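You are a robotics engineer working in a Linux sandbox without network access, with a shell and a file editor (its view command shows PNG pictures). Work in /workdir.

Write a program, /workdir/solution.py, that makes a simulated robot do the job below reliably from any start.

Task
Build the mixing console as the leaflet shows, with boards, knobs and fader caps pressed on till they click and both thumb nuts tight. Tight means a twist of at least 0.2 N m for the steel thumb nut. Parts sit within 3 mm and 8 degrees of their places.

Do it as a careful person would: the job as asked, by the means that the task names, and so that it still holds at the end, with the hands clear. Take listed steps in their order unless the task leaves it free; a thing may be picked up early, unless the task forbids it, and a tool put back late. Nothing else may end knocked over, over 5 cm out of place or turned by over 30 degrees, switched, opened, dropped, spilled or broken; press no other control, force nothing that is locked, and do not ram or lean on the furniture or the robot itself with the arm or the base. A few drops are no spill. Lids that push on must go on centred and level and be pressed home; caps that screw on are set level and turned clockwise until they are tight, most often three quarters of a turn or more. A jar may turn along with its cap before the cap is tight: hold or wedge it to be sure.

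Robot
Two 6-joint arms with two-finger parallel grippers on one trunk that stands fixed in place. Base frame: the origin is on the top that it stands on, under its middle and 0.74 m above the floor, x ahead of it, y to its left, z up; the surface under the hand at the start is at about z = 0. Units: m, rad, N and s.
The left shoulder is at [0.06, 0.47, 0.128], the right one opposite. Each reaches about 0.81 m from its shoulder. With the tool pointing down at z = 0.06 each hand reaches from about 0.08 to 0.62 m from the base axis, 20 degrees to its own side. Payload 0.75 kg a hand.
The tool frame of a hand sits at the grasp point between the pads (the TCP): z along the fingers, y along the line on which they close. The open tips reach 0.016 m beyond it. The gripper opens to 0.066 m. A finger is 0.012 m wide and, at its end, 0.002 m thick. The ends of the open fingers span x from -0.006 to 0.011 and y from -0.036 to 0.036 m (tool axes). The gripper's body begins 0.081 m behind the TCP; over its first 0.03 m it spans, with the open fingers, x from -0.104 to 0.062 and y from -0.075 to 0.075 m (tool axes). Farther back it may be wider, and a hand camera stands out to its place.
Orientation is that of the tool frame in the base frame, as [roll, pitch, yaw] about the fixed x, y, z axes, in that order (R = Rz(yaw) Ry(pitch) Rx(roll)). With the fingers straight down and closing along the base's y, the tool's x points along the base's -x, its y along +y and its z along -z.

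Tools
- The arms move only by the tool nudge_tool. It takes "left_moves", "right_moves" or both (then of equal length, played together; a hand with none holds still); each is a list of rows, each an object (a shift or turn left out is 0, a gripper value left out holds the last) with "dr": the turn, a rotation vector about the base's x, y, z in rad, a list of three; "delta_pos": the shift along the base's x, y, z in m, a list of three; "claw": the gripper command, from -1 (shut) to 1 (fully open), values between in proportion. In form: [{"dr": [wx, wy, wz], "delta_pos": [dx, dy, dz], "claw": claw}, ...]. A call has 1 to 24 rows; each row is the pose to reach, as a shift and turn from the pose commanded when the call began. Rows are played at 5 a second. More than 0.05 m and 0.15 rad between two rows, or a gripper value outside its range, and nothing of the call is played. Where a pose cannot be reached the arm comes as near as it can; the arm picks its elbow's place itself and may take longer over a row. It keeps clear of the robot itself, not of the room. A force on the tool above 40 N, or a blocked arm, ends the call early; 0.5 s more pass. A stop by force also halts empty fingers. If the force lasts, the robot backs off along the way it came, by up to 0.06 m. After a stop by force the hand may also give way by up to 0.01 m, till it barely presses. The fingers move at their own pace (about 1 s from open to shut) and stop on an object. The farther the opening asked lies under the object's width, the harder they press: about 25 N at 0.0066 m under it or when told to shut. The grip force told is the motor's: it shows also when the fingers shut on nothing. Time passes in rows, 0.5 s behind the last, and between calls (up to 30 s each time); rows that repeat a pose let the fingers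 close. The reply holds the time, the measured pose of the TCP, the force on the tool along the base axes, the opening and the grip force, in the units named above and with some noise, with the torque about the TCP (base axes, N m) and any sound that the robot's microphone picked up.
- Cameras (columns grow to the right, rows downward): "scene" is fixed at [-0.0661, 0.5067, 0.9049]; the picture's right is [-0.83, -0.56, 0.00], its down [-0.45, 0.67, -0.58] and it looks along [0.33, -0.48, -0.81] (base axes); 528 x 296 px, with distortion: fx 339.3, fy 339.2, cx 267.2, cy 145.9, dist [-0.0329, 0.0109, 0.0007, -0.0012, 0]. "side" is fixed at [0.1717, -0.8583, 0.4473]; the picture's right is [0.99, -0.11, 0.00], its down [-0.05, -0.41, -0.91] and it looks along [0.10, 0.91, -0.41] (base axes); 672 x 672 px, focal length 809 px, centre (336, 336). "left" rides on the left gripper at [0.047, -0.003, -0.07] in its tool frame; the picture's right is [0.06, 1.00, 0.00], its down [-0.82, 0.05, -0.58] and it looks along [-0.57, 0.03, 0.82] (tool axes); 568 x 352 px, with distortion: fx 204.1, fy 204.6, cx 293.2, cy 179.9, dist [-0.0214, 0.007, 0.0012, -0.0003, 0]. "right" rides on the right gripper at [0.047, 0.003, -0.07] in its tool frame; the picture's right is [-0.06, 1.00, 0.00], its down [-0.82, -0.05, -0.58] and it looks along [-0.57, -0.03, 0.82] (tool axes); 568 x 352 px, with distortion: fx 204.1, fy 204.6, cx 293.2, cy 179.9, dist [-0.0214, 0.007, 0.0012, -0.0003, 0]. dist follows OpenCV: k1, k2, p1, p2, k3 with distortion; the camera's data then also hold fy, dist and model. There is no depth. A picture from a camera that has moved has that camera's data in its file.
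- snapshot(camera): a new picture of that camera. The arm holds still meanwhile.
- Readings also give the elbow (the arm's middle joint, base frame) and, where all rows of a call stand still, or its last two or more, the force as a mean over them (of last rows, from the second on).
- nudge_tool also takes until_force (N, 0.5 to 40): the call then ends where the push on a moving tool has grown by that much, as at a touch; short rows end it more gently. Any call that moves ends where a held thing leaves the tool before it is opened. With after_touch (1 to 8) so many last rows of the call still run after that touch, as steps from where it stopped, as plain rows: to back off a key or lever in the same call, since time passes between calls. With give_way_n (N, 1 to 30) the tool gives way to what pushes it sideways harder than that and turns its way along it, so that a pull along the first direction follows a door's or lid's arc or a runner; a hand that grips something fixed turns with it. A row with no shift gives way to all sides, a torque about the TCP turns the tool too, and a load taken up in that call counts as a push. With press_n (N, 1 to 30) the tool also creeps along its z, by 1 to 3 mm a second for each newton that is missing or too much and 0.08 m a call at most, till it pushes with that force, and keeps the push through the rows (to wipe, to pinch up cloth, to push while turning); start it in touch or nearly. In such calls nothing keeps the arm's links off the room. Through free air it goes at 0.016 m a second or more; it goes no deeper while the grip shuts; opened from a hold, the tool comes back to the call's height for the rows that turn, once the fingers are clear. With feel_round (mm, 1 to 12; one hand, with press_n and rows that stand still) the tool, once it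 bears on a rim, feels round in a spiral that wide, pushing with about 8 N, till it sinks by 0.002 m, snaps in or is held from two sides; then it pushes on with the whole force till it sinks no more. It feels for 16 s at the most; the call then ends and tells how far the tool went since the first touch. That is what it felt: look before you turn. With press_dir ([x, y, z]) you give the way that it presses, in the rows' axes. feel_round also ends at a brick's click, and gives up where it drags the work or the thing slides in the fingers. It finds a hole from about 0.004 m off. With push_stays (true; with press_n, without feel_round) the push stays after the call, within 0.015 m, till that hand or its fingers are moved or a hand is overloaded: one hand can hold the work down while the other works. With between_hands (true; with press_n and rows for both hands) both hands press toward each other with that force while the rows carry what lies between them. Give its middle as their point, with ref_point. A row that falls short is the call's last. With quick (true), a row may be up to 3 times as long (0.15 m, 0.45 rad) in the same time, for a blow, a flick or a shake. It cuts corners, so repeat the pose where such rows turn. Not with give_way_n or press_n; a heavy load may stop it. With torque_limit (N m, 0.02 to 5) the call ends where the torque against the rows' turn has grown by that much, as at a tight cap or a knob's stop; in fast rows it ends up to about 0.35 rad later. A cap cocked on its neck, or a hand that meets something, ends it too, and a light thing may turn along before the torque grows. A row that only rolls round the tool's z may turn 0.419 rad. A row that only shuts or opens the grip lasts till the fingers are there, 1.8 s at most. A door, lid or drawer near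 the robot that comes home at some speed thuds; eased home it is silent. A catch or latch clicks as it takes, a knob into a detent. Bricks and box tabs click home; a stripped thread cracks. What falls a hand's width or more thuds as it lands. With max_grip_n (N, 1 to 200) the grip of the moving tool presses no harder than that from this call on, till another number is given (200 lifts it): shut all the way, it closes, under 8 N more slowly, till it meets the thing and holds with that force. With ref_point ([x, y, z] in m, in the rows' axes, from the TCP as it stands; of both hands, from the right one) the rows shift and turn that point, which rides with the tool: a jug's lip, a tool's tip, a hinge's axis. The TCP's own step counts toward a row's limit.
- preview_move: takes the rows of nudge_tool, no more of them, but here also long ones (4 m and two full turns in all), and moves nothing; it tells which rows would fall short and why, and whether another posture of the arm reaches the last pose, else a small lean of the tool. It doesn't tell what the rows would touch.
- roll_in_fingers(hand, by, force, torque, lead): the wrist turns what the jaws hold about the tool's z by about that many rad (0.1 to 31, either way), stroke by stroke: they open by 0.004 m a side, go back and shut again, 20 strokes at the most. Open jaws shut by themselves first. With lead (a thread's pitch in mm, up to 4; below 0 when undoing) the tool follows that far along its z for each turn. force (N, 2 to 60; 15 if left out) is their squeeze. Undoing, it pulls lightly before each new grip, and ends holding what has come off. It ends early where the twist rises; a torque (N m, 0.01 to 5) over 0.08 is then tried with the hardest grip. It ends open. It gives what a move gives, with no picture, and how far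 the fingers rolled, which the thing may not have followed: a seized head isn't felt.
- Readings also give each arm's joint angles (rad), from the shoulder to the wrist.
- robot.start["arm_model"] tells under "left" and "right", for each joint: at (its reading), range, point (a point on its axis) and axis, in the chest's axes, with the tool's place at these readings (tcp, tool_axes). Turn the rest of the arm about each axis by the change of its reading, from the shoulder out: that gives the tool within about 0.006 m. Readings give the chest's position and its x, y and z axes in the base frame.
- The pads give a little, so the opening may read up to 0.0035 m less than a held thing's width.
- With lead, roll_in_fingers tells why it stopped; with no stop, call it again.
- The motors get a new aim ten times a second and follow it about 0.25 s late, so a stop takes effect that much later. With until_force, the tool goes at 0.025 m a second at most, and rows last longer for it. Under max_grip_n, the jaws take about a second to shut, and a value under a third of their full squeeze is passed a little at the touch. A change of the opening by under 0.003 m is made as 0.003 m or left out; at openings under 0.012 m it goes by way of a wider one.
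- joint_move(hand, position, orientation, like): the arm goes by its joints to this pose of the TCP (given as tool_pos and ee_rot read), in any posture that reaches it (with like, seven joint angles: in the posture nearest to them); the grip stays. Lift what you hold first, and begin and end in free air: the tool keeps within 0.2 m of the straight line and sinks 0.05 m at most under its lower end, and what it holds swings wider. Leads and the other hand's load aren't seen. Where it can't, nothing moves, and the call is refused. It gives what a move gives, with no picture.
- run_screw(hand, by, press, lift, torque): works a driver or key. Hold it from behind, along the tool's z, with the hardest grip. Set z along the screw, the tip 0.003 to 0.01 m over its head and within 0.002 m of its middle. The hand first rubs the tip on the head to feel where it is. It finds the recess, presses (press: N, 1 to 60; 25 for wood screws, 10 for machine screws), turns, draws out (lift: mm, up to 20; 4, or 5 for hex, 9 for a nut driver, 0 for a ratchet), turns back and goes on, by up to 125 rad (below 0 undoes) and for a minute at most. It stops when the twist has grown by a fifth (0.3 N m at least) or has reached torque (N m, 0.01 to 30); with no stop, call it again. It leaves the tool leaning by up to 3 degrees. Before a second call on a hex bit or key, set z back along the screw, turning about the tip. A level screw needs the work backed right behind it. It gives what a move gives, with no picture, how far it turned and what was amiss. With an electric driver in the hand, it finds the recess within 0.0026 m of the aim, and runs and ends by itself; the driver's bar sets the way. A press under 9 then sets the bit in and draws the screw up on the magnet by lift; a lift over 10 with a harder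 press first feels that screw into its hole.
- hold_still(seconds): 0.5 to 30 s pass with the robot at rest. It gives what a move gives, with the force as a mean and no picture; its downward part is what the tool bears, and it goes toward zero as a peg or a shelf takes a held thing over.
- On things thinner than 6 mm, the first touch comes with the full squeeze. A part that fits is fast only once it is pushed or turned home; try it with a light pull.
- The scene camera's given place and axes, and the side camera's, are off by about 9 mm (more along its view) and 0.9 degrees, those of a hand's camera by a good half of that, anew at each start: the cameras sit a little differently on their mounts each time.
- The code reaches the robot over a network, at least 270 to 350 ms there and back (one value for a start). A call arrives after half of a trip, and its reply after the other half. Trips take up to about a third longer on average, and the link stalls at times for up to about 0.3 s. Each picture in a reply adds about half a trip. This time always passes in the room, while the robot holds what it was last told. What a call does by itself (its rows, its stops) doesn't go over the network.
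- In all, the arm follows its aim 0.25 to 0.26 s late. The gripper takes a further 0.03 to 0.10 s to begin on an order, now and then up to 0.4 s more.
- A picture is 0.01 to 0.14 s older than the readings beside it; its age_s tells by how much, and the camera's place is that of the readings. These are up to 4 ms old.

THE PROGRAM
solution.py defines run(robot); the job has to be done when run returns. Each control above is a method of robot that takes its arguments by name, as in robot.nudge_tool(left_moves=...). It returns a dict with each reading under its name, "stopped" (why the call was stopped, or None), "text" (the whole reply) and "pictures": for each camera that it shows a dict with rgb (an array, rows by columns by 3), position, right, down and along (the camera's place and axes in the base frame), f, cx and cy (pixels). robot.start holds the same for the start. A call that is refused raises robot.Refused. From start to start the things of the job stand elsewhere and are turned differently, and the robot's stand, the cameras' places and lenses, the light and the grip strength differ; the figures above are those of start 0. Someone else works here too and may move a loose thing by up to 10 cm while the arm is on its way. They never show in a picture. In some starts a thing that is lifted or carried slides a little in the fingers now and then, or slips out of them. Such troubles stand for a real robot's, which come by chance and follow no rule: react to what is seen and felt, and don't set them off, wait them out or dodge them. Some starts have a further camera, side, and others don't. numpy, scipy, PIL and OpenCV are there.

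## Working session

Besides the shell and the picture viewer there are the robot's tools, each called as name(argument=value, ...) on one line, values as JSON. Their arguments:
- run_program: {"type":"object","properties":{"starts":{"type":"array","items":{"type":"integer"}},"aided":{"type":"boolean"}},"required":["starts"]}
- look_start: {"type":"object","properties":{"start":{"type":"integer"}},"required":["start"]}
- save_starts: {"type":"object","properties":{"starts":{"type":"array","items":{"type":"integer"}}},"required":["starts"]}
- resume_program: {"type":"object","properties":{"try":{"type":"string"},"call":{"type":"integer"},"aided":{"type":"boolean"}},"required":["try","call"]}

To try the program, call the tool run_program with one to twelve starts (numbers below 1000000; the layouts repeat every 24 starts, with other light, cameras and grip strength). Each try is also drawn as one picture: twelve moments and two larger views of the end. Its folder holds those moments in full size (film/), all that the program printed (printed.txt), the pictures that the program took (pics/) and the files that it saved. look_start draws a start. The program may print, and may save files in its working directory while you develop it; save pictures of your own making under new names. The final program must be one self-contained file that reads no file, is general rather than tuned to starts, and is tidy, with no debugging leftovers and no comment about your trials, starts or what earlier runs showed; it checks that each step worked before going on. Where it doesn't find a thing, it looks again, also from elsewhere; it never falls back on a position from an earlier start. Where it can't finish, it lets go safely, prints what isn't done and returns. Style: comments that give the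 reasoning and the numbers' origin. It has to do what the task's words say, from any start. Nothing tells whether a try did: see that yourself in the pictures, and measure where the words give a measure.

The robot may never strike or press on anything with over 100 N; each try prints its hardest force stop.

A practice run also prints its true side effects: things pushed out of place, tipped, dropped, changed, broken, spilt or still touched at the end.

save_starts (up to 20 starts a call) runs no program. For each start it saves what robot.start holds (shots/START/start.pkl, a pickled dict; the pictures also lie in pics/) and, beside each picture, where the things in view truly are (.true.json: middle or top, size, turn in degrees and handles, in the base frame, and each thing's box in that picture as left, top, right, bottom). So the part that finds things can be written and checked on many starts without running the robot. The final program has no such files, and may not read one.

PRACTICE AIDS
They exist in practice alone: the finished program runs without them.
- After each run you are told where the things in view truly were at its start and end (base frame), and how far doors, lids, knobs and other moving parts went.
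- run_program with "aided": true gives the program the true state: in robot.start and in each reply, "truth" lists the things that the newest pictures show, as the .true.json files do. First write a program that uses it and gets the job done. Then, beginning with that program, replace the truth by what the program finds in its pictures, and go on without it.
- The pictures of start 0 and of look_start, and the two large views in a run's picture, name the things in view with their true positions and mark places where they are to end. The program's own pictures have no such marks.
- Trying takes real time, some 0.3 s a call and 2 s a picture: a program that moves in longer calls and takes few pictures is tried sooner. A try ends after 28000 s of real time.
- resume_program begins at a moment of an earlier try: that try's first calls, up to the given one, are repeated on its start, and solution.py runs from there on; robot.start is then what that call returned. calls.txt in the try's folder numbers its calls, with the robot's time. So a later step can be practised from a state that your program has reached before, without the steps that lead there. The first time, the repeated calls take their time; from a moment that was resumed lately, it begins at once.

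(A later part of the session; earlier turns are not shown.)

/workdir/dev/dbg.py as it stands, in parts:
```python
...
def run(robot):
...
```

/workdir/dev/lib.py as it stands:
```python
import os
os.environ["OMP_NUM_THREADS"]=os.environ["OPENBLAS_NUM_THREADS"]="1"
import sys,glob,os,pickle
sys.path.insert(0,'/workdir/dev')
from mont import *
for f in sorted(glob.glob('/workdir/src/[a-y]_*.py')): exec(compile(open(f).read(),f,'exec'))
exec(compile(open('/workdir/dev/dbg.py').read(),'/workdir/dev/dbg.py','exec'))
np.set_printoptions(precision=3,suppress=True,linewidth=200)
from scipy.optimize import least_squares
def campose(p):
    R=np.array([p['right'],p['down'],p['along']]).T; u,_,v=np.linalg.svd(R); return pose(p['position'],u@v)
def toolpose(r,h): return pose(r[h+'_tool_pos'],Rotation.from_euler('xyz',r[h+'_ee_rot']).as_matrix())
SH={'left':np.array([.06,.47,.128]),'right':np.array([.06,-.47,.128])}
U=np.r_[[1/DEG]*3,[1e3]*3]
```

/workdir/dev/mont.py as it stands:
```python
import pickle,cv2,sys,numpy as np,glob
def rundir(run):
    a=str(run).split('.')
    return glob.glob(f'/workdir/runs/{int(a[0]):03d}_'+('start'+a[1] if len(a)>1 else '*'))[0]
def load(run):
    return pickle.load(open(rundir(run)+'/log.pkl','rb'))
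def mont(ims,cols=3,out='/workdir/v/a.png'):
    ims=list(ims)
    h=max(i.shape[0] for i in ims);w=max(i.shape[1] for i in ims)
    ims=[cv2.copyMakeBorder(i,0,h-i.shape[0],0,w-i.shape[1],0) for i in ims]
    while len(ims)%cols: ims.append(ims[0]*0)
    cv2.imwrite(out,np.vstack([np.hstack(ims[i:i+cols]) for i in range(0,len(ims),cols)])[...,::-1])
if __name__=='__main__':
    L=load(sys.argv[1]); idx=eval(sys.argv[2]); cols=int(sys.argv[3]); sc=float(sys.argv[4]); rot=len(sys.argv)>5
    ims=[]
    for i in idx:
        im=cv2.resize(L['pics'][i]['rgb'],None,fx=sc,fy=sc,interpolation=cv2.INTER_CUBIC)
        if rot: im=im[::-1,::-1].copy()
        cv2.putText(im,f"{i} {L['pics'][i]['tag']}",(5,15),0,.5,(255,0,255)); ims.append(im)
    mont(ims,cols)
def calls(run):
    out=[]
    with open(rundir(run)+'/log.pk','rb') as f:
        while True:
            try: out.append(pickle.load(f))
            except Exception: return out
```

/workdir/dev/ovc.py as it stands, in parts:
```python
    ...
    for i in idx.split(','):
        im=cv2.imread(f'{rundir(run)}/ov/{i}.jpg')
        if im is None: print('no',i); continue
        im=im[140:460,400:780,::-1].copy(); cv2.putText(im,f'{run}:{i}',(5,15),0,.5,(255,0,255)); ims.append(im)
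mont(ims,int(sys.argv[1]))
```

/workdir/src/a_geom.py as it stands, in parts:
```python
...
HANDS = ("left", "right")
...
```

run_program(starts=[2,5], aided=true)

```text
start 2: the program ran to its end; ended at 6184 s after 3464 calls; force stops 0; side effects: none; picture: runs/014_start2/film.png
truly, at the start (base frame, m): console case middle [0.24, 0.031, 0.024], turned -97.0 degrees; needle meter middle [0.353, -0.343, 0.011], turned -75.0 degrees; faceplate middle [0.244, 0.364, 0.014], turned -93.0 degrees; red channel board middle [0.254, -0.221, 0.016], turned -91.0 degrees; yellow channel board middle [0.201, -0.153, 0.016], turned -87.0 degrees; green channel board middle [0.25, -0.273, 0.016], turned -90.0 degrees; blue channel board middle [0.236, -0.372, 0.016], turned -63.0 degrees; steel thumb nut middle [0.383, -0.085, 0.007], turned -90.0 degrees; steel thumb nut middle [0.386, -0.267, 0.007], turned -89.0 degrees; red fader cap middle [0.344, -0.195, 0.007], turned -98.0 degrees; console knob middle [0.397, 0.24, 0.009], turned -81.0 degrees; yellow fader cap middle [0.391, -0.228, 0.007], turned -104.0 degrees; console knob middle [0.481, 0.28, 0.009], turned -69.0 degrees; green fader cap middle [0.34, -0.141, 0.007], turned -126.0 degrees; console knob middle [0.352, 0.207, 0.009], turned -75.0 degrees; blue fader cap middle [0.339, -0.266, 0.007], turned -113.0 degrees
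truly, at the end (base frame, m): console case middle [0.241, 0.03, 0.024], turned -96.0 degrees; needle meter middle [0.299, 0.024, 0.017], turned -96.0 degrees; faceplate middle [0.242, 0.03, 0.042], turned -96.0 degrees; red channel board middle [0.23, 0.091, 0.028], turned -96.0 degrees; yellow channel board middle [0.226, 0.051, 0.028], turned -96.0 degrees; green channel board middle [0.221, 0.012, 0.028], turned -97.0 degrees; blue channel board middle [0.217, -0.028, 0.028], turned -97.0 degrees; steel thumb nut middle [0.383, -0.085, 0.007], turned -90.0 degrees; steel thumb nut middle [0.172, -0.063, 0.037], turned -80.0 degrees; red fader cap middle [0.208, 0.094, 0.039], turned -96.0 degrees; console knob middle [0.397, 0.241, 0.009], turned -81.0 degrees; yellow fader cap middle [0.204, 0.054, 0.039], turned -97.0 degrees; console knob middle [0.481, 0.28, 0.009], turned -69.0 degrees; green fader cap middle [0.199, 0.014, 0.039], turned -96.0 degrees; console knob middle [0.404, 0.209, 0.009], turned -66.0 degrees; blue fader cap middle [0.195, -0.025, 0.039], turned -97.0 degrees
Setback: the left arm stopped: stopped in row 6 (left hand): the arm was blocked; the commanded pose is now the measured one.
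Setback: the console isn't where it was.
Setback: the console isn't where it was.
Setback: the console isn't where it was.
Setback: the console isn't where it was.
Setback: the console isn't where it was.
Setback: the right arm stopped: stopped in row 6 (right hand): the held thing left the tool; the commanded pose is now the measured one.
Setback: the left arm stopped: stopped in row 8 (left hand): the arm was blocked (upper arm on something outside); the commanded pose is now the measured one.
Setback: the left arm stopped: stopped in row 8 (left hand): the arm was blocked; the commanded pose is now the measured one.
Setback: the nut is no longer there.
Setback: the left arm stopped: stopped in row 7 (left hand): the arm was blocked (upper arm on something outside); the commanded pose is now the measured one.
Setback: the left arm stopped: stopped in row 3 (left hand): the arm was blocked; the commanded pose is now the measured one.
Setback: the left arm stopped: stopped in row 3 (left hand): the arm was blocked; the commanded pose is now the measured one.
Setback: the knob doesn't go in.
Setback: the knob doesn't go in.
Setback: the knob doesn't go in.
Setback: the knob doesn't go in.
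Setback: the knob doesn't go in.
Setback: the knob doesn't go in.
Setback: the knob doesn't go in.
Setback: the knob doesn't go in.
Setback: the knob doesn't go in.
Setback: the knob doesn't go in.
Setback: the knob doesn't go in.
Setback: the knob doesn't go in.
Setback: the knob doesn't go in.
Setback: the knob doesn't go in.
Setback: the knob doesn't go in.
Setback: the knob doesn't go in.
Setback: the knob doesn't go in.
Setback: the knob doesn't go in.
Setback: the knob doesn't go in.
Setback: the knob doesn't go in.
Setback: the knob doesn't go in.
Setback: the knob doesn't go in.
Setback: the knob doesn't go in.
Setback: the knob doesn't go in.
Not done: rear thumb nut, red board's knob, yellow board's knob, green board's knob, blue board's knob.

start 5: the program ran to its end; ended at 621 s after 315 calls; force stops 0; side effects: none; picture: runs/014_start5/film.png
truly, at the start (base frame, m): console case middle [0.29, 0.045, 0.024], turned -92.0 degrees; needle meter middle [0.419, -0.321, 0.011], turned -112.0 degrees; faceplate middle [0.252, 0.343, 0.014], turned -95.0 degrees; red channel board middle [0.234, -0.212, 0.016], turned -97.0 degrees; yellow channel board middle [0.229, -0.148, 0.016], turned -88.0 degrees; green channel board middle [0.215, -0.278, 0.016], turned -81.0 degrees; blue channel board middle [0.259, -0.354, 0.016], turned -75.0 degrees; steel thumb nut middle [0.408, -0.154, 0.007], turned -89.0 degrees; steel thumb nut middle [0.463, -0.179, 0.007], turned -66.0 degrees; red fader cap middle [0.321, -0.17, 0.007], turned -107.0 degrees; console knob middle [0.413, 0.151, 0.009], turned -89.0 degrees; yellow fader cap middle [0.464, -0.24, 0.007], turned -89.0 degrees; console knob middle [0.439, 0.366, 0.009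], turned -78.0 degrees; green fader cap middle [0.371, -0.114, 0.007], turned -87.0 degrees; console knob middle [0.399, 0.212, 0.009], turned -85.0 degrees; blue fader cap middle [0.371, -0.257, 0.007], turned -121.0 degrees
truly, at the end (base frame, m): console case middle [0.29, 0.045, 0.024], turned -92.0 degrees; needle meter middle [0.348, 0.044, 0.017], turned -92.0 degrees; faceplate middle [0.252, 0.343, 0.014], turned -95.0 degrees; red channel board middle [0.274, 0.105, 0.028], turned -91.0 degrees; yellow channel board middle [0.273, 0.065, 0.028], turned -91.0 degrees; green channel board middle [0.271, 0.025, 0.028], turned -92.0 degrees; blue channel board middle [0.259, -0.354, 0.016], turned -76.0 degrees; steel thumb nut middle [0.408, -0.154, 0.007], turned -89.0 degrees; steel thumb nut middle [0.463, -0.179, 0.007], turned -66.0 degrees; red fader cap middle [0.321, -0.17, 0.007], turned -107.0 degrees; console knob middle [0.413, 0.151, 0.009], turned -89.0 degrees; yellow fader cap middle [0.464, -0.24, 0.007], turned -89.0 degrees; console knob middle [0.439, 0.366, 0.009], turned -78.0 degrees; green fader cap middle [0.371, -0.114, 0.007], turned -87.0 degrees; console knob middle [0.399, 0.212, 0.009], turned -85.0 degrees; blue fader cap middle [0.371, -0.257, 0.007], turned -121.0 degrees
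Setback: the console isn't where it was.
Setback: the console isn't where it was.
Setback: the console isn't where it was.
Setback: the console isn't where it was.
Setback: the console isn't where it was.
Setback: the console isn't where it was.
Not done: blue board, faceplate, front thumb nut, rear thumb nut, red board's knob, yellow board's knob, green board's knob, blue board's knob, red fader cap, yellow fader cap, green fader cap, blue fader cap.
```

```bash
cd /workdir; cat > nt <<'E'
#!/bin/bash
# nt run.start from to [grep pattern] : notes between two call numbers
d=$(ls -d /workdir/runs/$(printf %03d ${1%%.*})_start${1##*.}); awk -v a=$2 -v b=$3 '/^\[/{n=substr($1,2)+0} n>=a&&n<=b' $d/notes.txt | grep -E "${4:-.}" | sed -E 's/^\[([0-9]+) [0-9]+s\] +/\1 /; s/ +/ /g; s/\[ /[/g; s/ \]/]/g' | cut -c1-${W:-200}
E
chmod +x nt; ./nt 14.2 0 75 | grep -v cands
```

```text
1 mount left 0.98 115
1 CHECK found case est [244.4 39.3 23.5] true-est [-4.4 -8.3 0.5] yaw -101.54 -97.0 tilt 0.0 0
1 look case 0.92/570 2.2;
2 mount right 0.99 124
2 look
5 mount left 0.92 114
5 look case 0.92/821 8.5;
7 mount left 0.96 115
7 look case 0.90/671 0.5;
10 mount right 0.83 124
10 look case 0.94/695 11.2;
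12 mount right 0.9 124
12 look case 0.91/635 1.2;
12 SEARCH [47. 25. 0.] 0.37 True ['leaflet']
15 look leaflet 0.72/54 9.8;
15 SEARCH [47. -25. 0.] 0.27 True ['plate', 'red board', 'yellow board', 'green board', 'blue board', 'meter', 'red cap', 'yellow cap', 'green cap', 'blue cap', 'nut', 'nut', 'knob', 'knob', 'knob', '
18 look
18 SEARCH [34. -25. 0.] 0.27 True ['plate', 'red board', 'yellow board', 'green board', 'blue board', 'meter', 'red cap', 'yellow cap', 'green cap', 'blue cap', 'nut', 'nut', 'knob', 'knob', 'knob', '
20 CHECK found yellow cap est [392.1 -224.5 6.3] true-est [-1.1 -3.5 0.7] yaw 77.66 -104.0 tilt 0.0 0
20 CHECK found nut est [387.5 -263.9 7.] true-est [-1.5 -3.1 -0.] yaw -9.48 -89.0 tilt 0.0 0
20 look yellow cap 1.00/19 1.5; nut 1.00/35 5.2;
20 SEARCH [21. -25. 0.] 0.27 True ['plate', 'red board', 'yellow board', 'green board', 'blue board', 'meter', 'red cap', 'green cap', 'blue cap', 'nut', 'knob', 'knob', 'knob', 'knob']
22 CHECK found meter est [354.2 -338.9 10.6] true-est [-1.2 -4.1 0.4] yaw -74.92 -75.0 tilt 0.0 0
22 CHECK found green cap est [339.6 -137.2 6.3] true-est [0.4 -3.8 0.7] yaw 54.35 -126.0 tilt 0.0 0
22 CHECK found blue cap est [339.9 -262.4 6.3] true-est [-0.9 -3.6 0.7] yaw 67.74 -113.0 tilt 0.0 0
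22 look yellow cap 1.00/12 1.0; nut 0.83/29 0.8; meter 1.00/52 4.2; green cap 0.96/27 0.6; blue cap 1.00/19 1.0;
22 SEARCH [8. -25. 0.] 0.27 True ['plate', 'red board', 'yellow board', 'green board', 'blue board', 'red cap', 'nut', 'knob', 'knob', 'knob', 'knob']
24 CHECK found red board est [253.4 -217.6 16.] true-est [0.6 -3.4 -0.] yaw -90.92 -91.0 tilt 0.0 0
24 CHECK found yellow board est [199.9 -150.2 16.] true-est [1.1 -2.8 -0.] yaw -86.72 -87.0 tilt 0.0 0
24 CHECK found blue board est [235.9 -368.2 16.] true-est [0.1 -3.8 -0.] yaw -63.13 -63.0 tilt 0.0 0
24 look case 0.89/531 1.2; meter 0.97/40 1.5; green cap 1.00/17 0.3; blue cap 1.00/14 0.3; red board 0.84/135 1.8; yellow board 0.96/196 2.7; blue board 0.75/116 1.7;
24 SEARCH [-5. -25. 0.] 0.27 True ['plate', 'green board', 'red cap', 'nut', 'knob', 'knob', 'knob', 'knob']
26 CHECK found green board est [248. -269.9 16.] true-est [2. -3.1 -0.] yaw -89.56 -90.0 tilt 0.0 0
26 look red board 0.99/66 1.4; yellow board 1.00/71 0.7; blue board 0.97/48 0.4; green board 0.83/71 23.3;
26 SEARCH [47. 25. 0.] 0.27 True ['plate', 'red cap', 'nut', 'knob', 'knob', 'knob', 'knob']
29 look
29 SEARCH [34. 25. 0.] 0.27 True ['plate', 'red cap', 'nut', 'knob', 'knob', 'knob', 'knob']
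31 CHECK found knob est [444.8 331. 8.5] true-est [36.2 -51. 0.5] yaw 3.98 -69.0 tilt 0.0 0
31 CHECK found knob est [476.8 285.1 8.5] true-est [4.2 -5.1 0.5] yaw 8.98 -69.0 tilt 0.0 0
31 CHECK found knob est [393.4 244.5 8.5] true-est [3.6 -4.5 0.5] yaw -0.87 -81.0 tilt 0.0 0
31 look knob 1.00/22 1.2; knob 1.00/17 1.1; knob 1.00/36 4.9;
31 SEARCH [21. 25. 0.] 0.27 True ['plate', 'red cap', 'nut', 'knob']
33 CHECK found plate est [240.8 367.7 13.5] true-est [3.2 -3.7 0.5] yaw -93.12 -93.0 tilt 0.0 0
33 CHECK found knob est [350.1 210.5 8.5] true-est [1.9 -3.5 0.5] yaw 3.27 -75.0 tilt 0.0 0
33 look case 0.88/440 3.2; knob 1.00/10 0.8; knob 1.00/9 0.5; knob 1.00/15 0.1; plate 1.00/242 1.6; knob 1.00/18 1.5;
33 SEARCH [8. 25. 0.] 0.27 True ['red cap', 'nut']
35 look case 0.92/733 1.1; plate 1.00/452 1.0; knob 1.00/10 0.1;
35 SEARCH [-5. 25. 0.] 0.27 True ['red cap', 'nut']
37 look case 0.90/180 0.7; plate 1.00/220 1.0;
37 SEARCH [51.5 -37.5 0.] 0.22 True ['red cap', 'nut']
38 SAID stopped in row 6 (left hand): the arm was blocked; the commanded pose is now the measured one | the left upper arm leant on something, up to 25 N / stops so far: 1 / stopped in row 6 (left han
38 SETBACK the left arm stopped: stopped in row 6 (left hand): the arm was blocked; the commanded pose is now the measured one
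39 mount left 0.95 115
39 look case 0.92/412 0.4;
40 mount right 0.98 124
40 look
42 mount left 0.9 114
42 look case 0.92/799 0.6;
44 mount left 0.96 115
44 look case 0.93/700 0.4;
47 mount right 0.78 124
47 look case 0.93/701 0.1;
49 mount right 0.87 124
49 look case 0.91/630 0.3;
49 SEARCH [47. -25. 0.] 0.27 True ['red cap', 'nut']
51 look
51 SEARCH [34. -25. 0.] 0.27 True ['red cap', 'nut']
53 look yellow cap 1.00/21 0.5; nut 1.00/35 0.8;
53 SEARCH [21. -25. 0.] 0.27 True ['red cap', 'nut']
55 CHECK found red cap est [342.7 -191.4 6.3] true-est [1.3 -3.6 0.7] yaw 82.4 -98.0 tilt 0.0 0
55 CHECK found nut est [447.6 -276.4 7.] true-est [-61.6 9.4 -0.] yaw -7.47 -89.0 tilt 0.0 0
55 look red board 0.65/154 1.3; green board 0.96/170 1.5; blue board 0.82/159 0.9; meter 0.98/54 1.1; yellow cap 1.00/12 0.3; green cap 0.96/25 0.1; blue cap 1.00/19 0.2; nut 0.83/29 0.6; red cap 1.00
55 SEAT meter
55 PLAN meter 0.33 right open 62.0 grip 0.0 margin 0.56 0.42 None
57 GONE nut
57 look red board 0.93/122 1.1; meter 0.94/113 0.6; red cap 1.00/50 0.5; blue cap 1.00/48 0.4; nut 0.71/29 0.5; nut 0.39/37 1.4;
57 way round meter 0.94 0.68
59 look meter 0.93/141 2.0;
60 settle [0.1 0.1 -0. -0.7 0.4 -3.6]
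61 settle [0. -0.1 0.1 0.1 -0.1 -1.1]
62 shut 46.8
62 CHECK shut meter est [353.1 -339.7 10.6] true-est [-0.1 -3.3 0.4] yaw -74.77 -75.0 tilt 0.0 0
64 look meter 0.99/199 1.6;
64 inhand [-0.1 0. -0. -0.7 0. 1.9] 46.8
64 CHECK held meter est [350.4 -339.3 40.9] true-est [0.6 -2.7 0.1] yaw -74.97 -75.0 tilt 0.3 0
67 look case 0.99/730 0.5; meter 0.99/193 0.7;
67 inhand [-0.1 0.1 -0. -0.9 0. 2.1] 46.8
67 CHECK held meter est [296. 24.6 85.2] true-est [2. -2.6 0.8] yaw -96.5 -97.0 tilt 0.17 0
69 look case 0.92/823 0.2; meter 0.78/191 0.4;
69 inhand [-0.1 0.1 -0. -0.9 0. 2.2] 46.8
69 CHECK held meter est [296. 27.9 34.5] true-est [2. -2.9 1.5] yaw -96.64 -97.0 tilt 0.09 0
69 settle [-0.1 0. 0.1 -0.6 -1.1 -8.2]
70 settle [0.3 -0.1 0. -0.7 -0.6 -2.7]
71 settle [0.7 -0.6 0.1 1.4 1.8 -0.1]
72 settle [0.1 -0.1 0. -0.5 -0.8 -0.4]
73 settle [0.5 -0.4 -0. 0.1 1.1 -0.5]
75 PECK (0, 0) [-0.4 -0.5 -0. -0.2 0.2 -0.9] [4.9 8.9 4.6]
```

```bash
cd /workdir; W=150 ./nt 14.2 75 420 'PECK|press|SEAT|SETB|sunk|lower|SLID|rolled|PLAN|GONE|way r'; W=700 ./nt 14.2 75 420 'SAID' | grep -v snap | head -3
```

```text
75 PECK (0, 0) [-0.4 -0.5 -0. -0.2 0.2 -0.9] [4.9 8.9 4.6]
76 sunk? [-0.3 -0.6 -0. -0.6 0.3 -0.7]
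82 SEATED meter True False [-0. -0.1 -0. -0.2 -0. 0.]
82 SEAT red board
82 PLAN red board 0.77 right open 26.0 grip 0.16 margin 0.42 0.18 None
85 way round red board 0.99 0.59
95 SLID red board 0.9 0.93 8.86 [1.9 -0.2 -0. 0. 0.4 -1.5]
103 PECK (0, 0) [-0.3 -1.1 -0. -0.2 0.2 1.] [0.7 8.2 6.1]
104 sunk? [-0.3 -1.1 0. -0.4 0.3 1.4]
105 press 14 [0.6 3. 14.] [229.3 95.7 33.8] 0
106 press 20 [1.8 8. 20.5] [228.9 95.2 33.] 1
112 SEATED red board True True [0. 0.1 -0. -0. -0.1 0.]
112 SEAT yellow board
112 PLAN yellow board 0.04 right open 26.0 grip 0.0 margin 0.59 0.42 None
115 way round yellow board 0.93 0.72
131 PECK (0, 0) [-0.3 -0.6 -0. -0.2 -0.6 2.7] [1.2 6. -0.1]
132 sunk? [-0.2 -0.6 -0. -0.2 -0.4 2.7]
133 lower [-0.3 -0.3 -0. -0.4 -0.7 1.7] [1.5 7.4 3.7]
134 press 14 [0.7 2.3 10.6] [227.7 54.8 36.3] 0
135 press 20 [1. 1.9 15.8] [227.7 54.7 36.2] 0
136 press 26 [-1.1 -2.8 16.6] [228. 55. 35.] 1
142 SEATED yellow board True True [0. 0. 0. -0. 0.1 0.1]
142 SEAT green board
142 PLAN green board 0.04 right open 26.0 grip 0.0 margin 0.51 0.57 None
144 way round green board 0.89 0.71
154 SLID green board 0.89 0.91 8.02 [1.2 -0.7 -0. 0.1 0.2 -2.3]
162 PECK (0, 0) [-0.6 -1.2 -0.3 -0.3 0.3 1.1] [-1.4 -1.8 1.2]
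163 sunk? [-0.6 -1. -0.2 -0.3 0.1 1.6]
164 press 14 [-0.2 -0.4 10.4] [225.4 15.2 35.6] 0
165 press 20 [-1.1 -1.8 18.3] [224.8 15. 34.7] 1
171 SEATED green board True True [0.1 0. -0.1 -0. 0.3 0.1]
171 SEAT blue board
171 PLAN blue board 0.06 right open 26.0 grip 0.0 margin 0.48 0.7 None
173 way round blue board 0.92 0.76
187 SETBACK the console isn't where it was
195 PLAN blue board 0.07 right open 26.0 grip 0.0 margin 0.48 0.7 None
198 way round blue board 0.92 0.74
210 SETBACK the console isn't where it was
218 PLAN blue board 0.06 right open 26.0 grip 0.0 margin 0.48 0.7 None
221 way round blue board 0.9 0.73
233 SETBACK the console isn't where it was
241 PLAN blue board 0.07 right open 26.0 grip 0.0 margin 0.48 0.7 None
244 way round blue board 0.91 0.77
257 SETBACK the console isn't where it was
260 SLID blue board 0.91 0.93 7.94 [1.2 0.1 -0.1 -0. 0.3 -2.1]
265 PLAN blue board 0.06 right open 26.0 grip 0.0 margin 0.48 0.7 None
268 way round blue board 0.93 0.76
280 SETBACK the console isn't where it was
288 PLAN blue board 0.06 right open 26.0 grip 0.0 margin 0.48 0.7 None
291 way round blue board 0.91 0.74
311 PECK (0, 0) [-0.3 -1.4 0.1 -0.8 -0.3 1.8] [1. 0.8 0.1]
312 sunk? [-0.4 -1.7 0.2 -0.8 -0.5 1.8]
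313 press 14 [1.7 3.5 12.8] [218.3 -23.3 34.8] 0
314 press 20 [1.3 1.1 15.4] [218.2 -23.3 34.7] 0
315 press 26 [0.8 0.5 18.8] [218.3 -23.7 33.7] 1
321 SEATED blue board True True [0.1 0. -0.1 -0.3 0.4 0.1]
321 SEAT faceplate
321 PLAN plate 0.05 left open 24.5 grip 0.0 margin 0.47 0.74 None
338 SLID plate 0.18 0.93 1128.2 [11.6 0.6 0.3 -0.3 5. 1.1]
346 PECK (0, 0) [-1.8 0.9 0.1 -0.9 -0.6 14.2] [-1.7 2. -4.]
347 sunk? [-1.8 1. 0.1 -0.8 -0.9 14.3]
348 lower [-1.7 1. 0.3 -0.4 -0.3 7.4] [-1.3 0.7 -4.7]
349 lower [-1.7 0.9 0.3 0.1 0.1 1.5] [-0.3 1.8 -3.3]
355 SEATED faceplate True False [0. 0. 0.1 0.2 0.2 0.]
355 SEAT front thumb nut
355 PLAN nut 0.01 right open 38.2 grip 0.0 margin 0.58 0.81 None
366 SETBACK the right arm stopped: stopped in row 6 (right hand): the held thing left the tool; the commanded pose is now the measured one
366 PLAN nut 0.01 right open 38.2 grip 0.0 margin 0.64 0.81 None
387 PECK (0, 0) [-1.5 0.5 -0. -1. -0.8 2.5] [-0.2 -0.1 -1.8]
388 sunk? [-1.5 0.7 -0.1 -1. -1.1 2.6]
389 lower [-1.4 0.6 -0.2 -0.9 -1.2 1.7] [1.2 6. 5.4]
395 SEATED front thumb nut True False [0. -0. 0. -0.2 -0.2 -0.1]
406 SAID the force on the tool changed by as much as was asked; the commanded pose is now the measured one | stops so far: 1 / stopped: the force on t
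406 rolled [-0. 0.7 129. -0.9 -0.1 5.9] [1.3 0.4 1.7 -0. 1.1 2.1]
408 SAID None | stops so far: 1 / fingers rolled: 16.232 / strokes: 6 {'stops so far': 1, 'fingers rolled': 16.232, 'strokes': 6}
408 rolled [-0.4 1.1 156.3 1.5 -1.6 6.2] [1.3 0.4 1.7 -0. 1.1 2.6]
410 SAID None | stops so far: 1 / fingers rolled: 9.442 / strokes: 7 {'stops so far': 1, 'fingers rolled': 9.442, 'strokes': 7}
410 rolled [0. 1.1 153.7 0.3 0.3 6.8] [1.3 0.4 1.7 -0. 1.1 2.5]
412 SAID the twist at the wrist rose to the torque asked for | stops so far: 1 / fingers rolled: 8.709 / strokes: 5 / stopped: the twist at the wrist 
412 rolled [0.9 1.2 62.2 -1.2 1.5 5.4] [1.3 0.4 1.7 -0. 1.1 0.9]
417 SEATED front thumb nut False True [0. 0. 0. 0. 0. 0.]
417 SEAT rear thumb nut
366 SAID stopped in row 6 (right hand): the held thing left the tool; the commanded pose is now the measured one | stops so far: 1 / stopped in row 6 (right hand): the held thing left the tool; the commanded pose is now the measured one {'stops so far': 1, 'stopped in row 6 (right hand)': 'the held thing left the tool; the commanded pose is now the measured one'}
406 SAID the force on the tool changed by as much as was asked; the commanded pose is now the measured one | stops so far: 1 / stopped: the force on the tool changed by as much as was asked; the commanded pose is now the measured one / fingers rolled: 5.952 / strokes: 4 {'stops so far': 1, 'fingers rolled': 5.952, 'strokes': 4}
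408 SAID None | stops so far: 1 / fingers rolled: 16.232 / strokes: 6 {'stops so far': 1, 'fingers rolled': 16.232, 'strokes': 6}
```

```bash
cd /workdir; ./nt 14.2 183 187 'look'; ./nt 14.2 417 1200 'SEAT|SETB' | head -14; n=$(./nt 14.2 417 2000 'SEAT red' | head -1 | cut -d' ' -f1); W=170 ./nt 14.2 $n $((n+36)) 'look|inhand|PECK|CHECK|SLID|sunk|PLAN'; cat > dev/ov.py <<'E'
# overlays: python3 dev/ov.py cols scale run:idx,...
from mont import *
ims=[]; sc=float(sys.argv[2])
for a in sys.argv[3:]:
    run,idx=a.split(':')
    for i in idx.split(','):
        im=cv2.imread(f'{rundir(run)}/ov/{i}.jpg')
        if im is None: print('no',i); continue
        im=cv2.resize(im[:560,:,::-1],None,fx=sc,fy=sc,interpolation=cv2.INTER_AREA); cv2.putText(im,f'{run}:{i}',(5,15),0,.5,(255,0,255)); ims.append(im)
mont(ims,int(sys.argv[1]))
E
```

```text
185 look case 0.82/245 0.7; blue board 0.82/308 1.6;
187 look case 0.45/240 0.9; blue board 0.91/302 0.9;
417 SEATED front thumb nut False True [0. 0. 0. 0. 0. 0.]
417 SEAT rear thumb nut
441 SETBACK the left arm stopped: stopped in row 8 (left hand): the arm was blocked (upper arm on something outside); the commanded pose is now the measured one
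466 SETBACK the left arm stopped: stopped in row 8 (left hand): the arm was blocked; the commanded pose is now the measured one
475 SETBACK the nut is no longer there
497 SETBACK the left arm stopped: stopped in row 7 (left hand): the arm was blocked (upper arm on something outside); the commanded pose is now the measured one
498 SETBACK the left arm stopped: stopped in row 3 (left hand): the arm was blocked; the commanded pose is now the measured one
499 SETBACK the left arm stopped: stopped in row 3 (left hand): the arm was blocked; the commanded pose is now the measured one
499 SEAT red board's knob
609 SETBACK the knob doesn't go in
725 SETBACK the knob doesn't go in
847 SETBACK the knob doesn't go in
959 SETBACK the knob doesn't go in
1080 SETBACK the knob doesn't go in
499 PLAN knob 0.01 left open 32.0 grip 0.0 margin 0.63 0.78 None
501 look case 0.65/112 0.9; knob 1.00/33 0.2; knob 1.00/32 0.2; knob 1.00/63 0.5;
503 look knob 0.99/62 0.6;
509 CHECK shut knob est [348.9 210.2 8.5] true-est [3.1 -3.2 0.5] yaw 3.27 -75.0 tilt 0.0 0
511 look knob 1.00/69 0.6;
511 inhand [0.9 -0. -0.1 0.4 0.2 1.3] 16.7
511 CHECK held knob est [347.5 210.1 38.] true-est [3.5 -3.1 0.] yaw 3.38 -75.0 tilt 0.4 0
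514 SLID plate 0.65 0.74 34.55 [-0. 0.1 -0.3 -1.1 9.9 -0.4]
514 SLID case 0.69 0.68 19.62 [0.6 -0.7 -0.8 -0.6 6. -0.7]
514 look plate 0.74/560 10.0; case 0.68/206 6.0; knob 1.00/68 0.5;
514 inhand [1. 0.2 -0.1 0.3 0.2 1.5] 16.7
514 CHECK held knob est [247.1 94. 84.1] true-est [4.9 -3. -0.1] yaw -6.36 -84.0 tilt 1.17 0
516 SLID case 0.92 0.97 20.3 [-0.3 -1.1 0.1 -1.1 7.1 -1.1]
516 look plate 0.96/590 4.6; case 0.97/187 7.2; knob 1.00/69 0.3;
516 inhand [1. 0.4 -0.2 0.2 0.2 1.6] 16.7
516 CHECK held knob est [255.9 91.1 66.9] true-est [5.1 -3.1 -0.9] yaw -6.74 -85.0 tilt 0.62 1
522 PECK (0, 0) [2.1 -0.2 -0.1 1.8 -2.3 12.1] [-0.6 1.8 3.7]
524 SLID plate 0.94 0.94 4.16 [0.3 -0.1 0.1 1.5 -5.7 -0.4]
524 look plate 0.94/509 5.9; case 0.91/172 2.2; knob 0.99/69 0.3;
524 inhand [1. 0.8 -0.2 0.1 0.2 1.7] 16.7
524 CHECK held knob est [260. 89.6 56.9] true-est [5. -2.6 -0.9] yaw -6.4 -84.0 tilt 2.45 3
527 PECK (1, 0) [0.3 0.4 0.1 0.2 -0.5 12.6] [-1.7 3.2 5.5]
529 look plate 0.97/517 0.5; case 0.85/189 1.7; knob 1.00/68 0.3;
529 inhand [0.9 1.1 -0.2 -0. 0.2 1.7] 16.7
529 CHECK held knob est [257.3 92.7 57.7] true-est [5.7 -2.7 -1.7] yaw -6.49 -84.0 tilt 1.06 1
533 PECK (-1, 0) [0.7 -0. 0.2 3.3 -2.6 12.7] [-0.4 0.4 5.3]
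535 look plate 0.94/494 0.4; case 0.86/177 1.2; knob 1.00/68 0.7;
535 inhand [0.9 1.7 -0.2 -0.1 0.2 1.8] 16.7
535 CHECK held knob est [262.1 91.5 57.2] true-est [4.9 -2.5 -1.2] yaw -6.42 -83.0 tilt 1.42 3
```

```bash
cd /workdir; python3 dev/ov.py 2 .8 14.2:187,417,514,524; W=170 ./nt 14.2 405 440 'look|CHECK|SLID'
```

```text
407 look plate 0.98/238 0.3; case 0.65/172 0.6;
407 CHECK nut est [168.8 -59.7 42.9] true-est [2.2 -2.3 -0.9] yaw 23.41 -31.0 tilt 0.05 0
407 CHECK case est [239.4 33.1 23.5] true-est [0.6 -2.1 0.5] yaw -96.59 -97.0 tilt 0.04 0
409 look plate 0.79/273 0.2; case 0.98/54 0.2;
409 CHECK nut est [168.8 -59.7 42.9] true-est [2.2 -2.3 -3.9] yaw 23.41 124.0 tilt 0.05 0
409 CHECK case est [239.4 33.1 23.5] true-est [0.6 -2.1 0.5] yaw -96.59 -97.0 tilt 0.04 0
411 look plate 0.77/261 0.7; case 1.00/33 0.3;
411 CHECK nut est [168.7 -59.7 42.9] true-est [2.3 -2.3 -4.9] yaw 23.41 -54.0 tilt 0.05 0
411 CHECK case est [239.4 33.1 23.5] true-est [0.6 -2.1 0.5] yaw -96.59 -97.0 tilt 0.04 0
413 look plate 0.93/334 0.8; case 0.33/190 1.8;
413 CHECK nut est [168.8 -59.7 42.9] true-est [3.2 -3.3 -5.9] yaw 23.41 -81.0 tilt 0.05 0
413 CHECK case est [239.5 33.1 23.5] true-est [1.5 -3.1 0.5] yaw -96.59 -96.0 tilt 0.04 0
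417 look plate 0.95/395 0.8; case 0.41/158 0.8; nut 0.33/18 0.4;
417 CHECK seated nut est [168.9 -59.4 37.] true-est [3.1 -3.6 0.] yaw 23.42 -81.0 tilt 0.04 0
419 look yellow cap 1.00/19 0.5;
421 look
423 look red cap 1.00/24 0.6; yellow cap 1.00/12 0.1; green cap 0.96/25 0.2; blue cap 1.00/18 0.1;
426 look knob 1.00/20 0.2; knob 1.00/17 0.1; knob 0.90/36 0.3;
429 look case 0.58/124 2.6; red cap 1.00/15 1.8; green cap 1.00/17 1.2; blue cap 1.00/12 0.5;
432 look
434 look case 0.97/71 0.9; knob 1.00/11 0.1; knob 1.00/10 0.1; knob 1.00/16 0.4; knob 1.00/18 0.5;
436 look case 0.59/207 1.0; knob 1.00/9 0.5;
439 look
```

View /workdir/v/a.png

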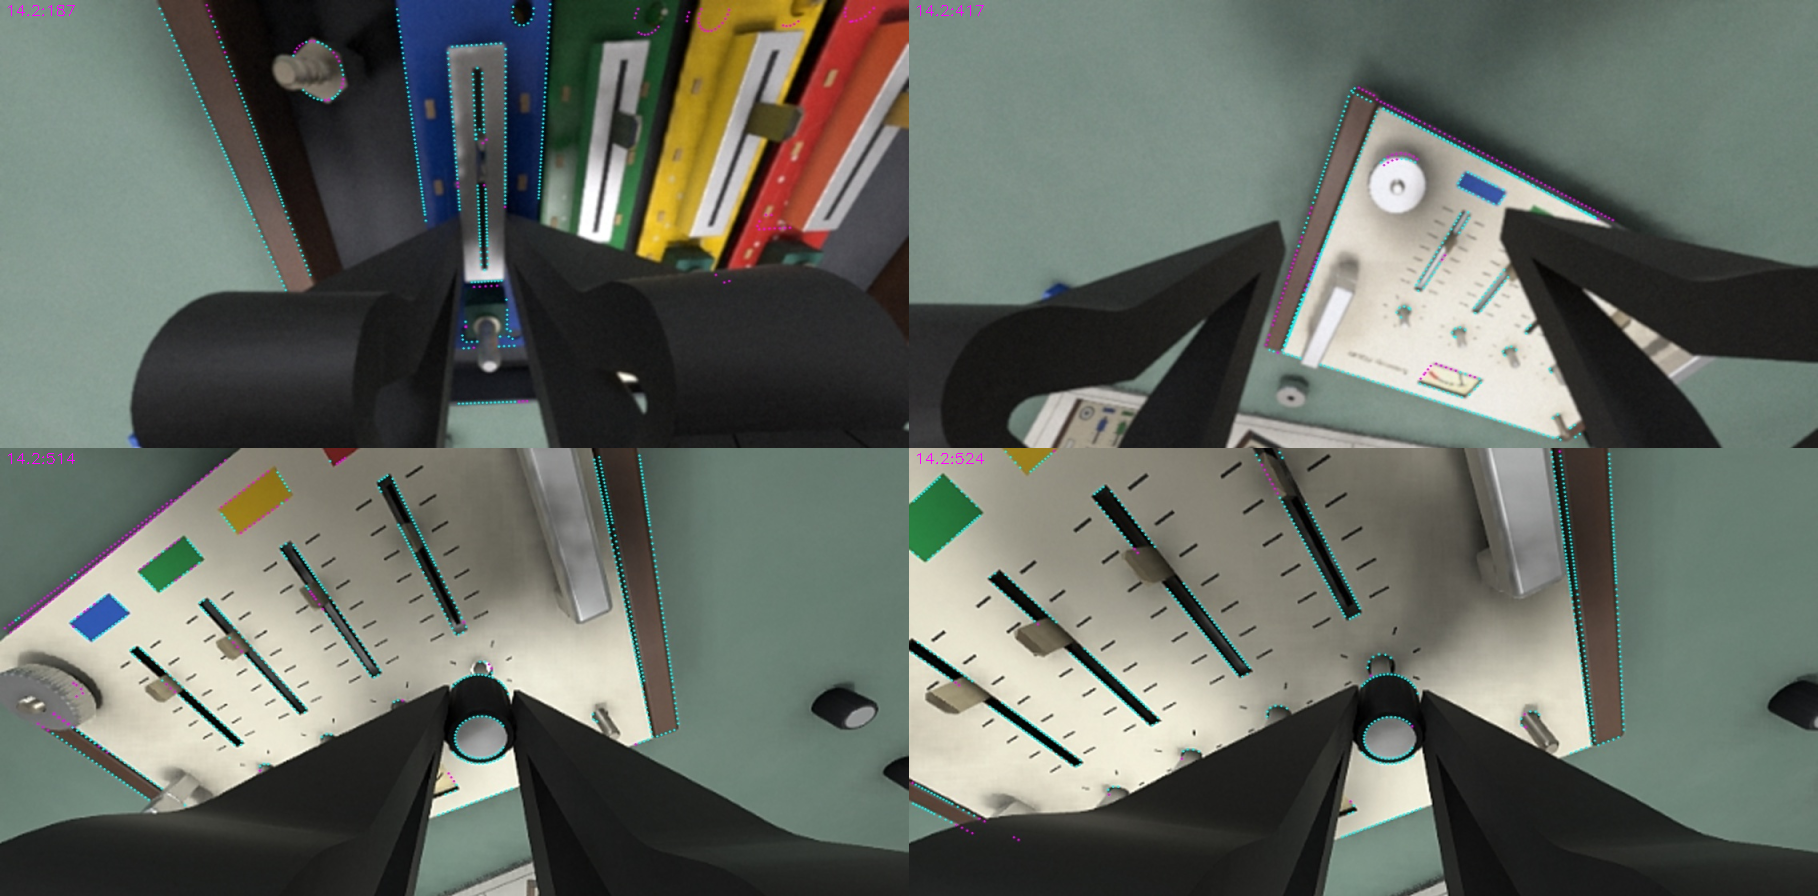

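```bash
cd /workdir; python3 dev/ov.py 2 .7 14.2:15,22,55,423; W=400 ./nt 14.2 15 55 'cands' | grep -E '^(15|22|55) '; cd dev; python3 - <<'E'
from lib import *
C=[]
with open(rundir('14.2')+'/log.pk','rb') as f:
    for i in range(500): C.append(pickle.load(f))
for n,name,k,r in C:
    if r['stopped'] and 'block' in r['stopped']: print(n,r['left_joint angles'],r['left_elbow'],r['left_tool_pos'])
for h in HANDS:
    E=np.array([r[h+'_elbow']+r[h+'_joint angles'][:2] for n,name,k,r in C if 'time_s' in r]); print(h,E.min(0),E.max(0))
for s in range(24):
    st=pickle.load(open(f'/workdir/shots/{s}/start.pkl','rb')); print(s,[(np.round(st[h+'_tool_pos'],2).tolist(),round(st[h+'_joint angles'][1],2)) for h in HANDS],end='; ') if s%4==3 else 0
E
```

```text
15 cands leaflet 0.72/0.00/0 [57.5 -8.9]; leaflet 0.74/0.72/54 [69.3 -16.8];
22 cands plate 0.38/0.12/179 [48.9 -17.1]; plate 0.31/0.05/175 [49. -10.]; plate 0.32/0.10/208 [52.7 -27.2]; plate 0.33/0.09/366 [37.9 -30.6]; green board 0.45/0.54/203 [28.8 -26.8]; meter 0.96/1.00/52 [35.3 -33.9]; meter 0.59/0.38/43 [46.3 -28.]; meter 0.50/0.49/50 [47. -27.4]; red cap 0.72/0.50/24 [33.9 -19.1]; red cap 0.55/0.50/32 [29.5 -23.]; red cap 0.46/0.38/24 [29.5 -21.]; green cap 0.96/0.
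55 cands red cap 0.76/1.00/24 [34.2 -19.3]; nut 0.75/0.74/23 [44.8 -27.6];
38 [1.461, -0.581, 0.0, 2.101, -0.073, 1.658, 1.347] [0.0469, 0.5839, 0.4121] [0.0939, 0.2954, 0.2273]
441 [1.211, -0.585, 0.0, 2.094, -0.049, 1.665, 1.154] [0.019, 0.578, 0.4108] [0.1318, 0.3078, 0.2299]
466 [1.278, -0.581, 0.0, 2.093, -0.056, 1.658, 1.216] [0.0271, 0.5798, 0.4111] [0.1227, 0.302, 0.2303]
497 [1.459, -0.581, 0.0, 2.098, -0.072, 1.662, 1.347] [0.047, 0.5839, 0.411] [0.0938, 0.2957, 0.2282]
498 [1.433, -0.581, 0.0, 2.1, -0.065, 1.667, 1.3] [0.0439, 0.584, 0.4117] [0.0968, 0.2973, 0.2278]
499 [1.407, -0.579, 0.0, 2.1, -0.065, 1.674, 1.257] [0.0409, 0.5828, 0.412] [0.1013, 0.2998, 0.2277]
left [-0.045  0.27   0.336 -0.005 -0.585] [0.225 0.584 0.433 1.962 0.628]
right [-0.014 -0.548  0.224  0.38  -0.466] [ 0.229 -0.187  0.434  1.958  1.056]
3 [([0.29, 0.02, 0.21], 0.6), ([0.31, -0.34, 0.29], -0.25)]; 7 [([0.29, -0.01, 0.21], 0.87), ([0.28, -0.22, 0.29], -0.05)]; 11 [([0.35, 0.03, 0.21], 0.8), ([0.36, -0.3, 0.27], -0.04)]; 15 [([0.34, 0.08, 0.21], 0.46), ([0.36, -0.21, 0.22], 0.14)]; 19 [([0.35, 0.03, 0.21], 0.84), ([0.28, -0.21, 0.29], -0.03)]; 23 [([0.27, 0.36, 0.31], -0.35), ([0.4, -0.47, 0.2], -0.07)]; 
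```

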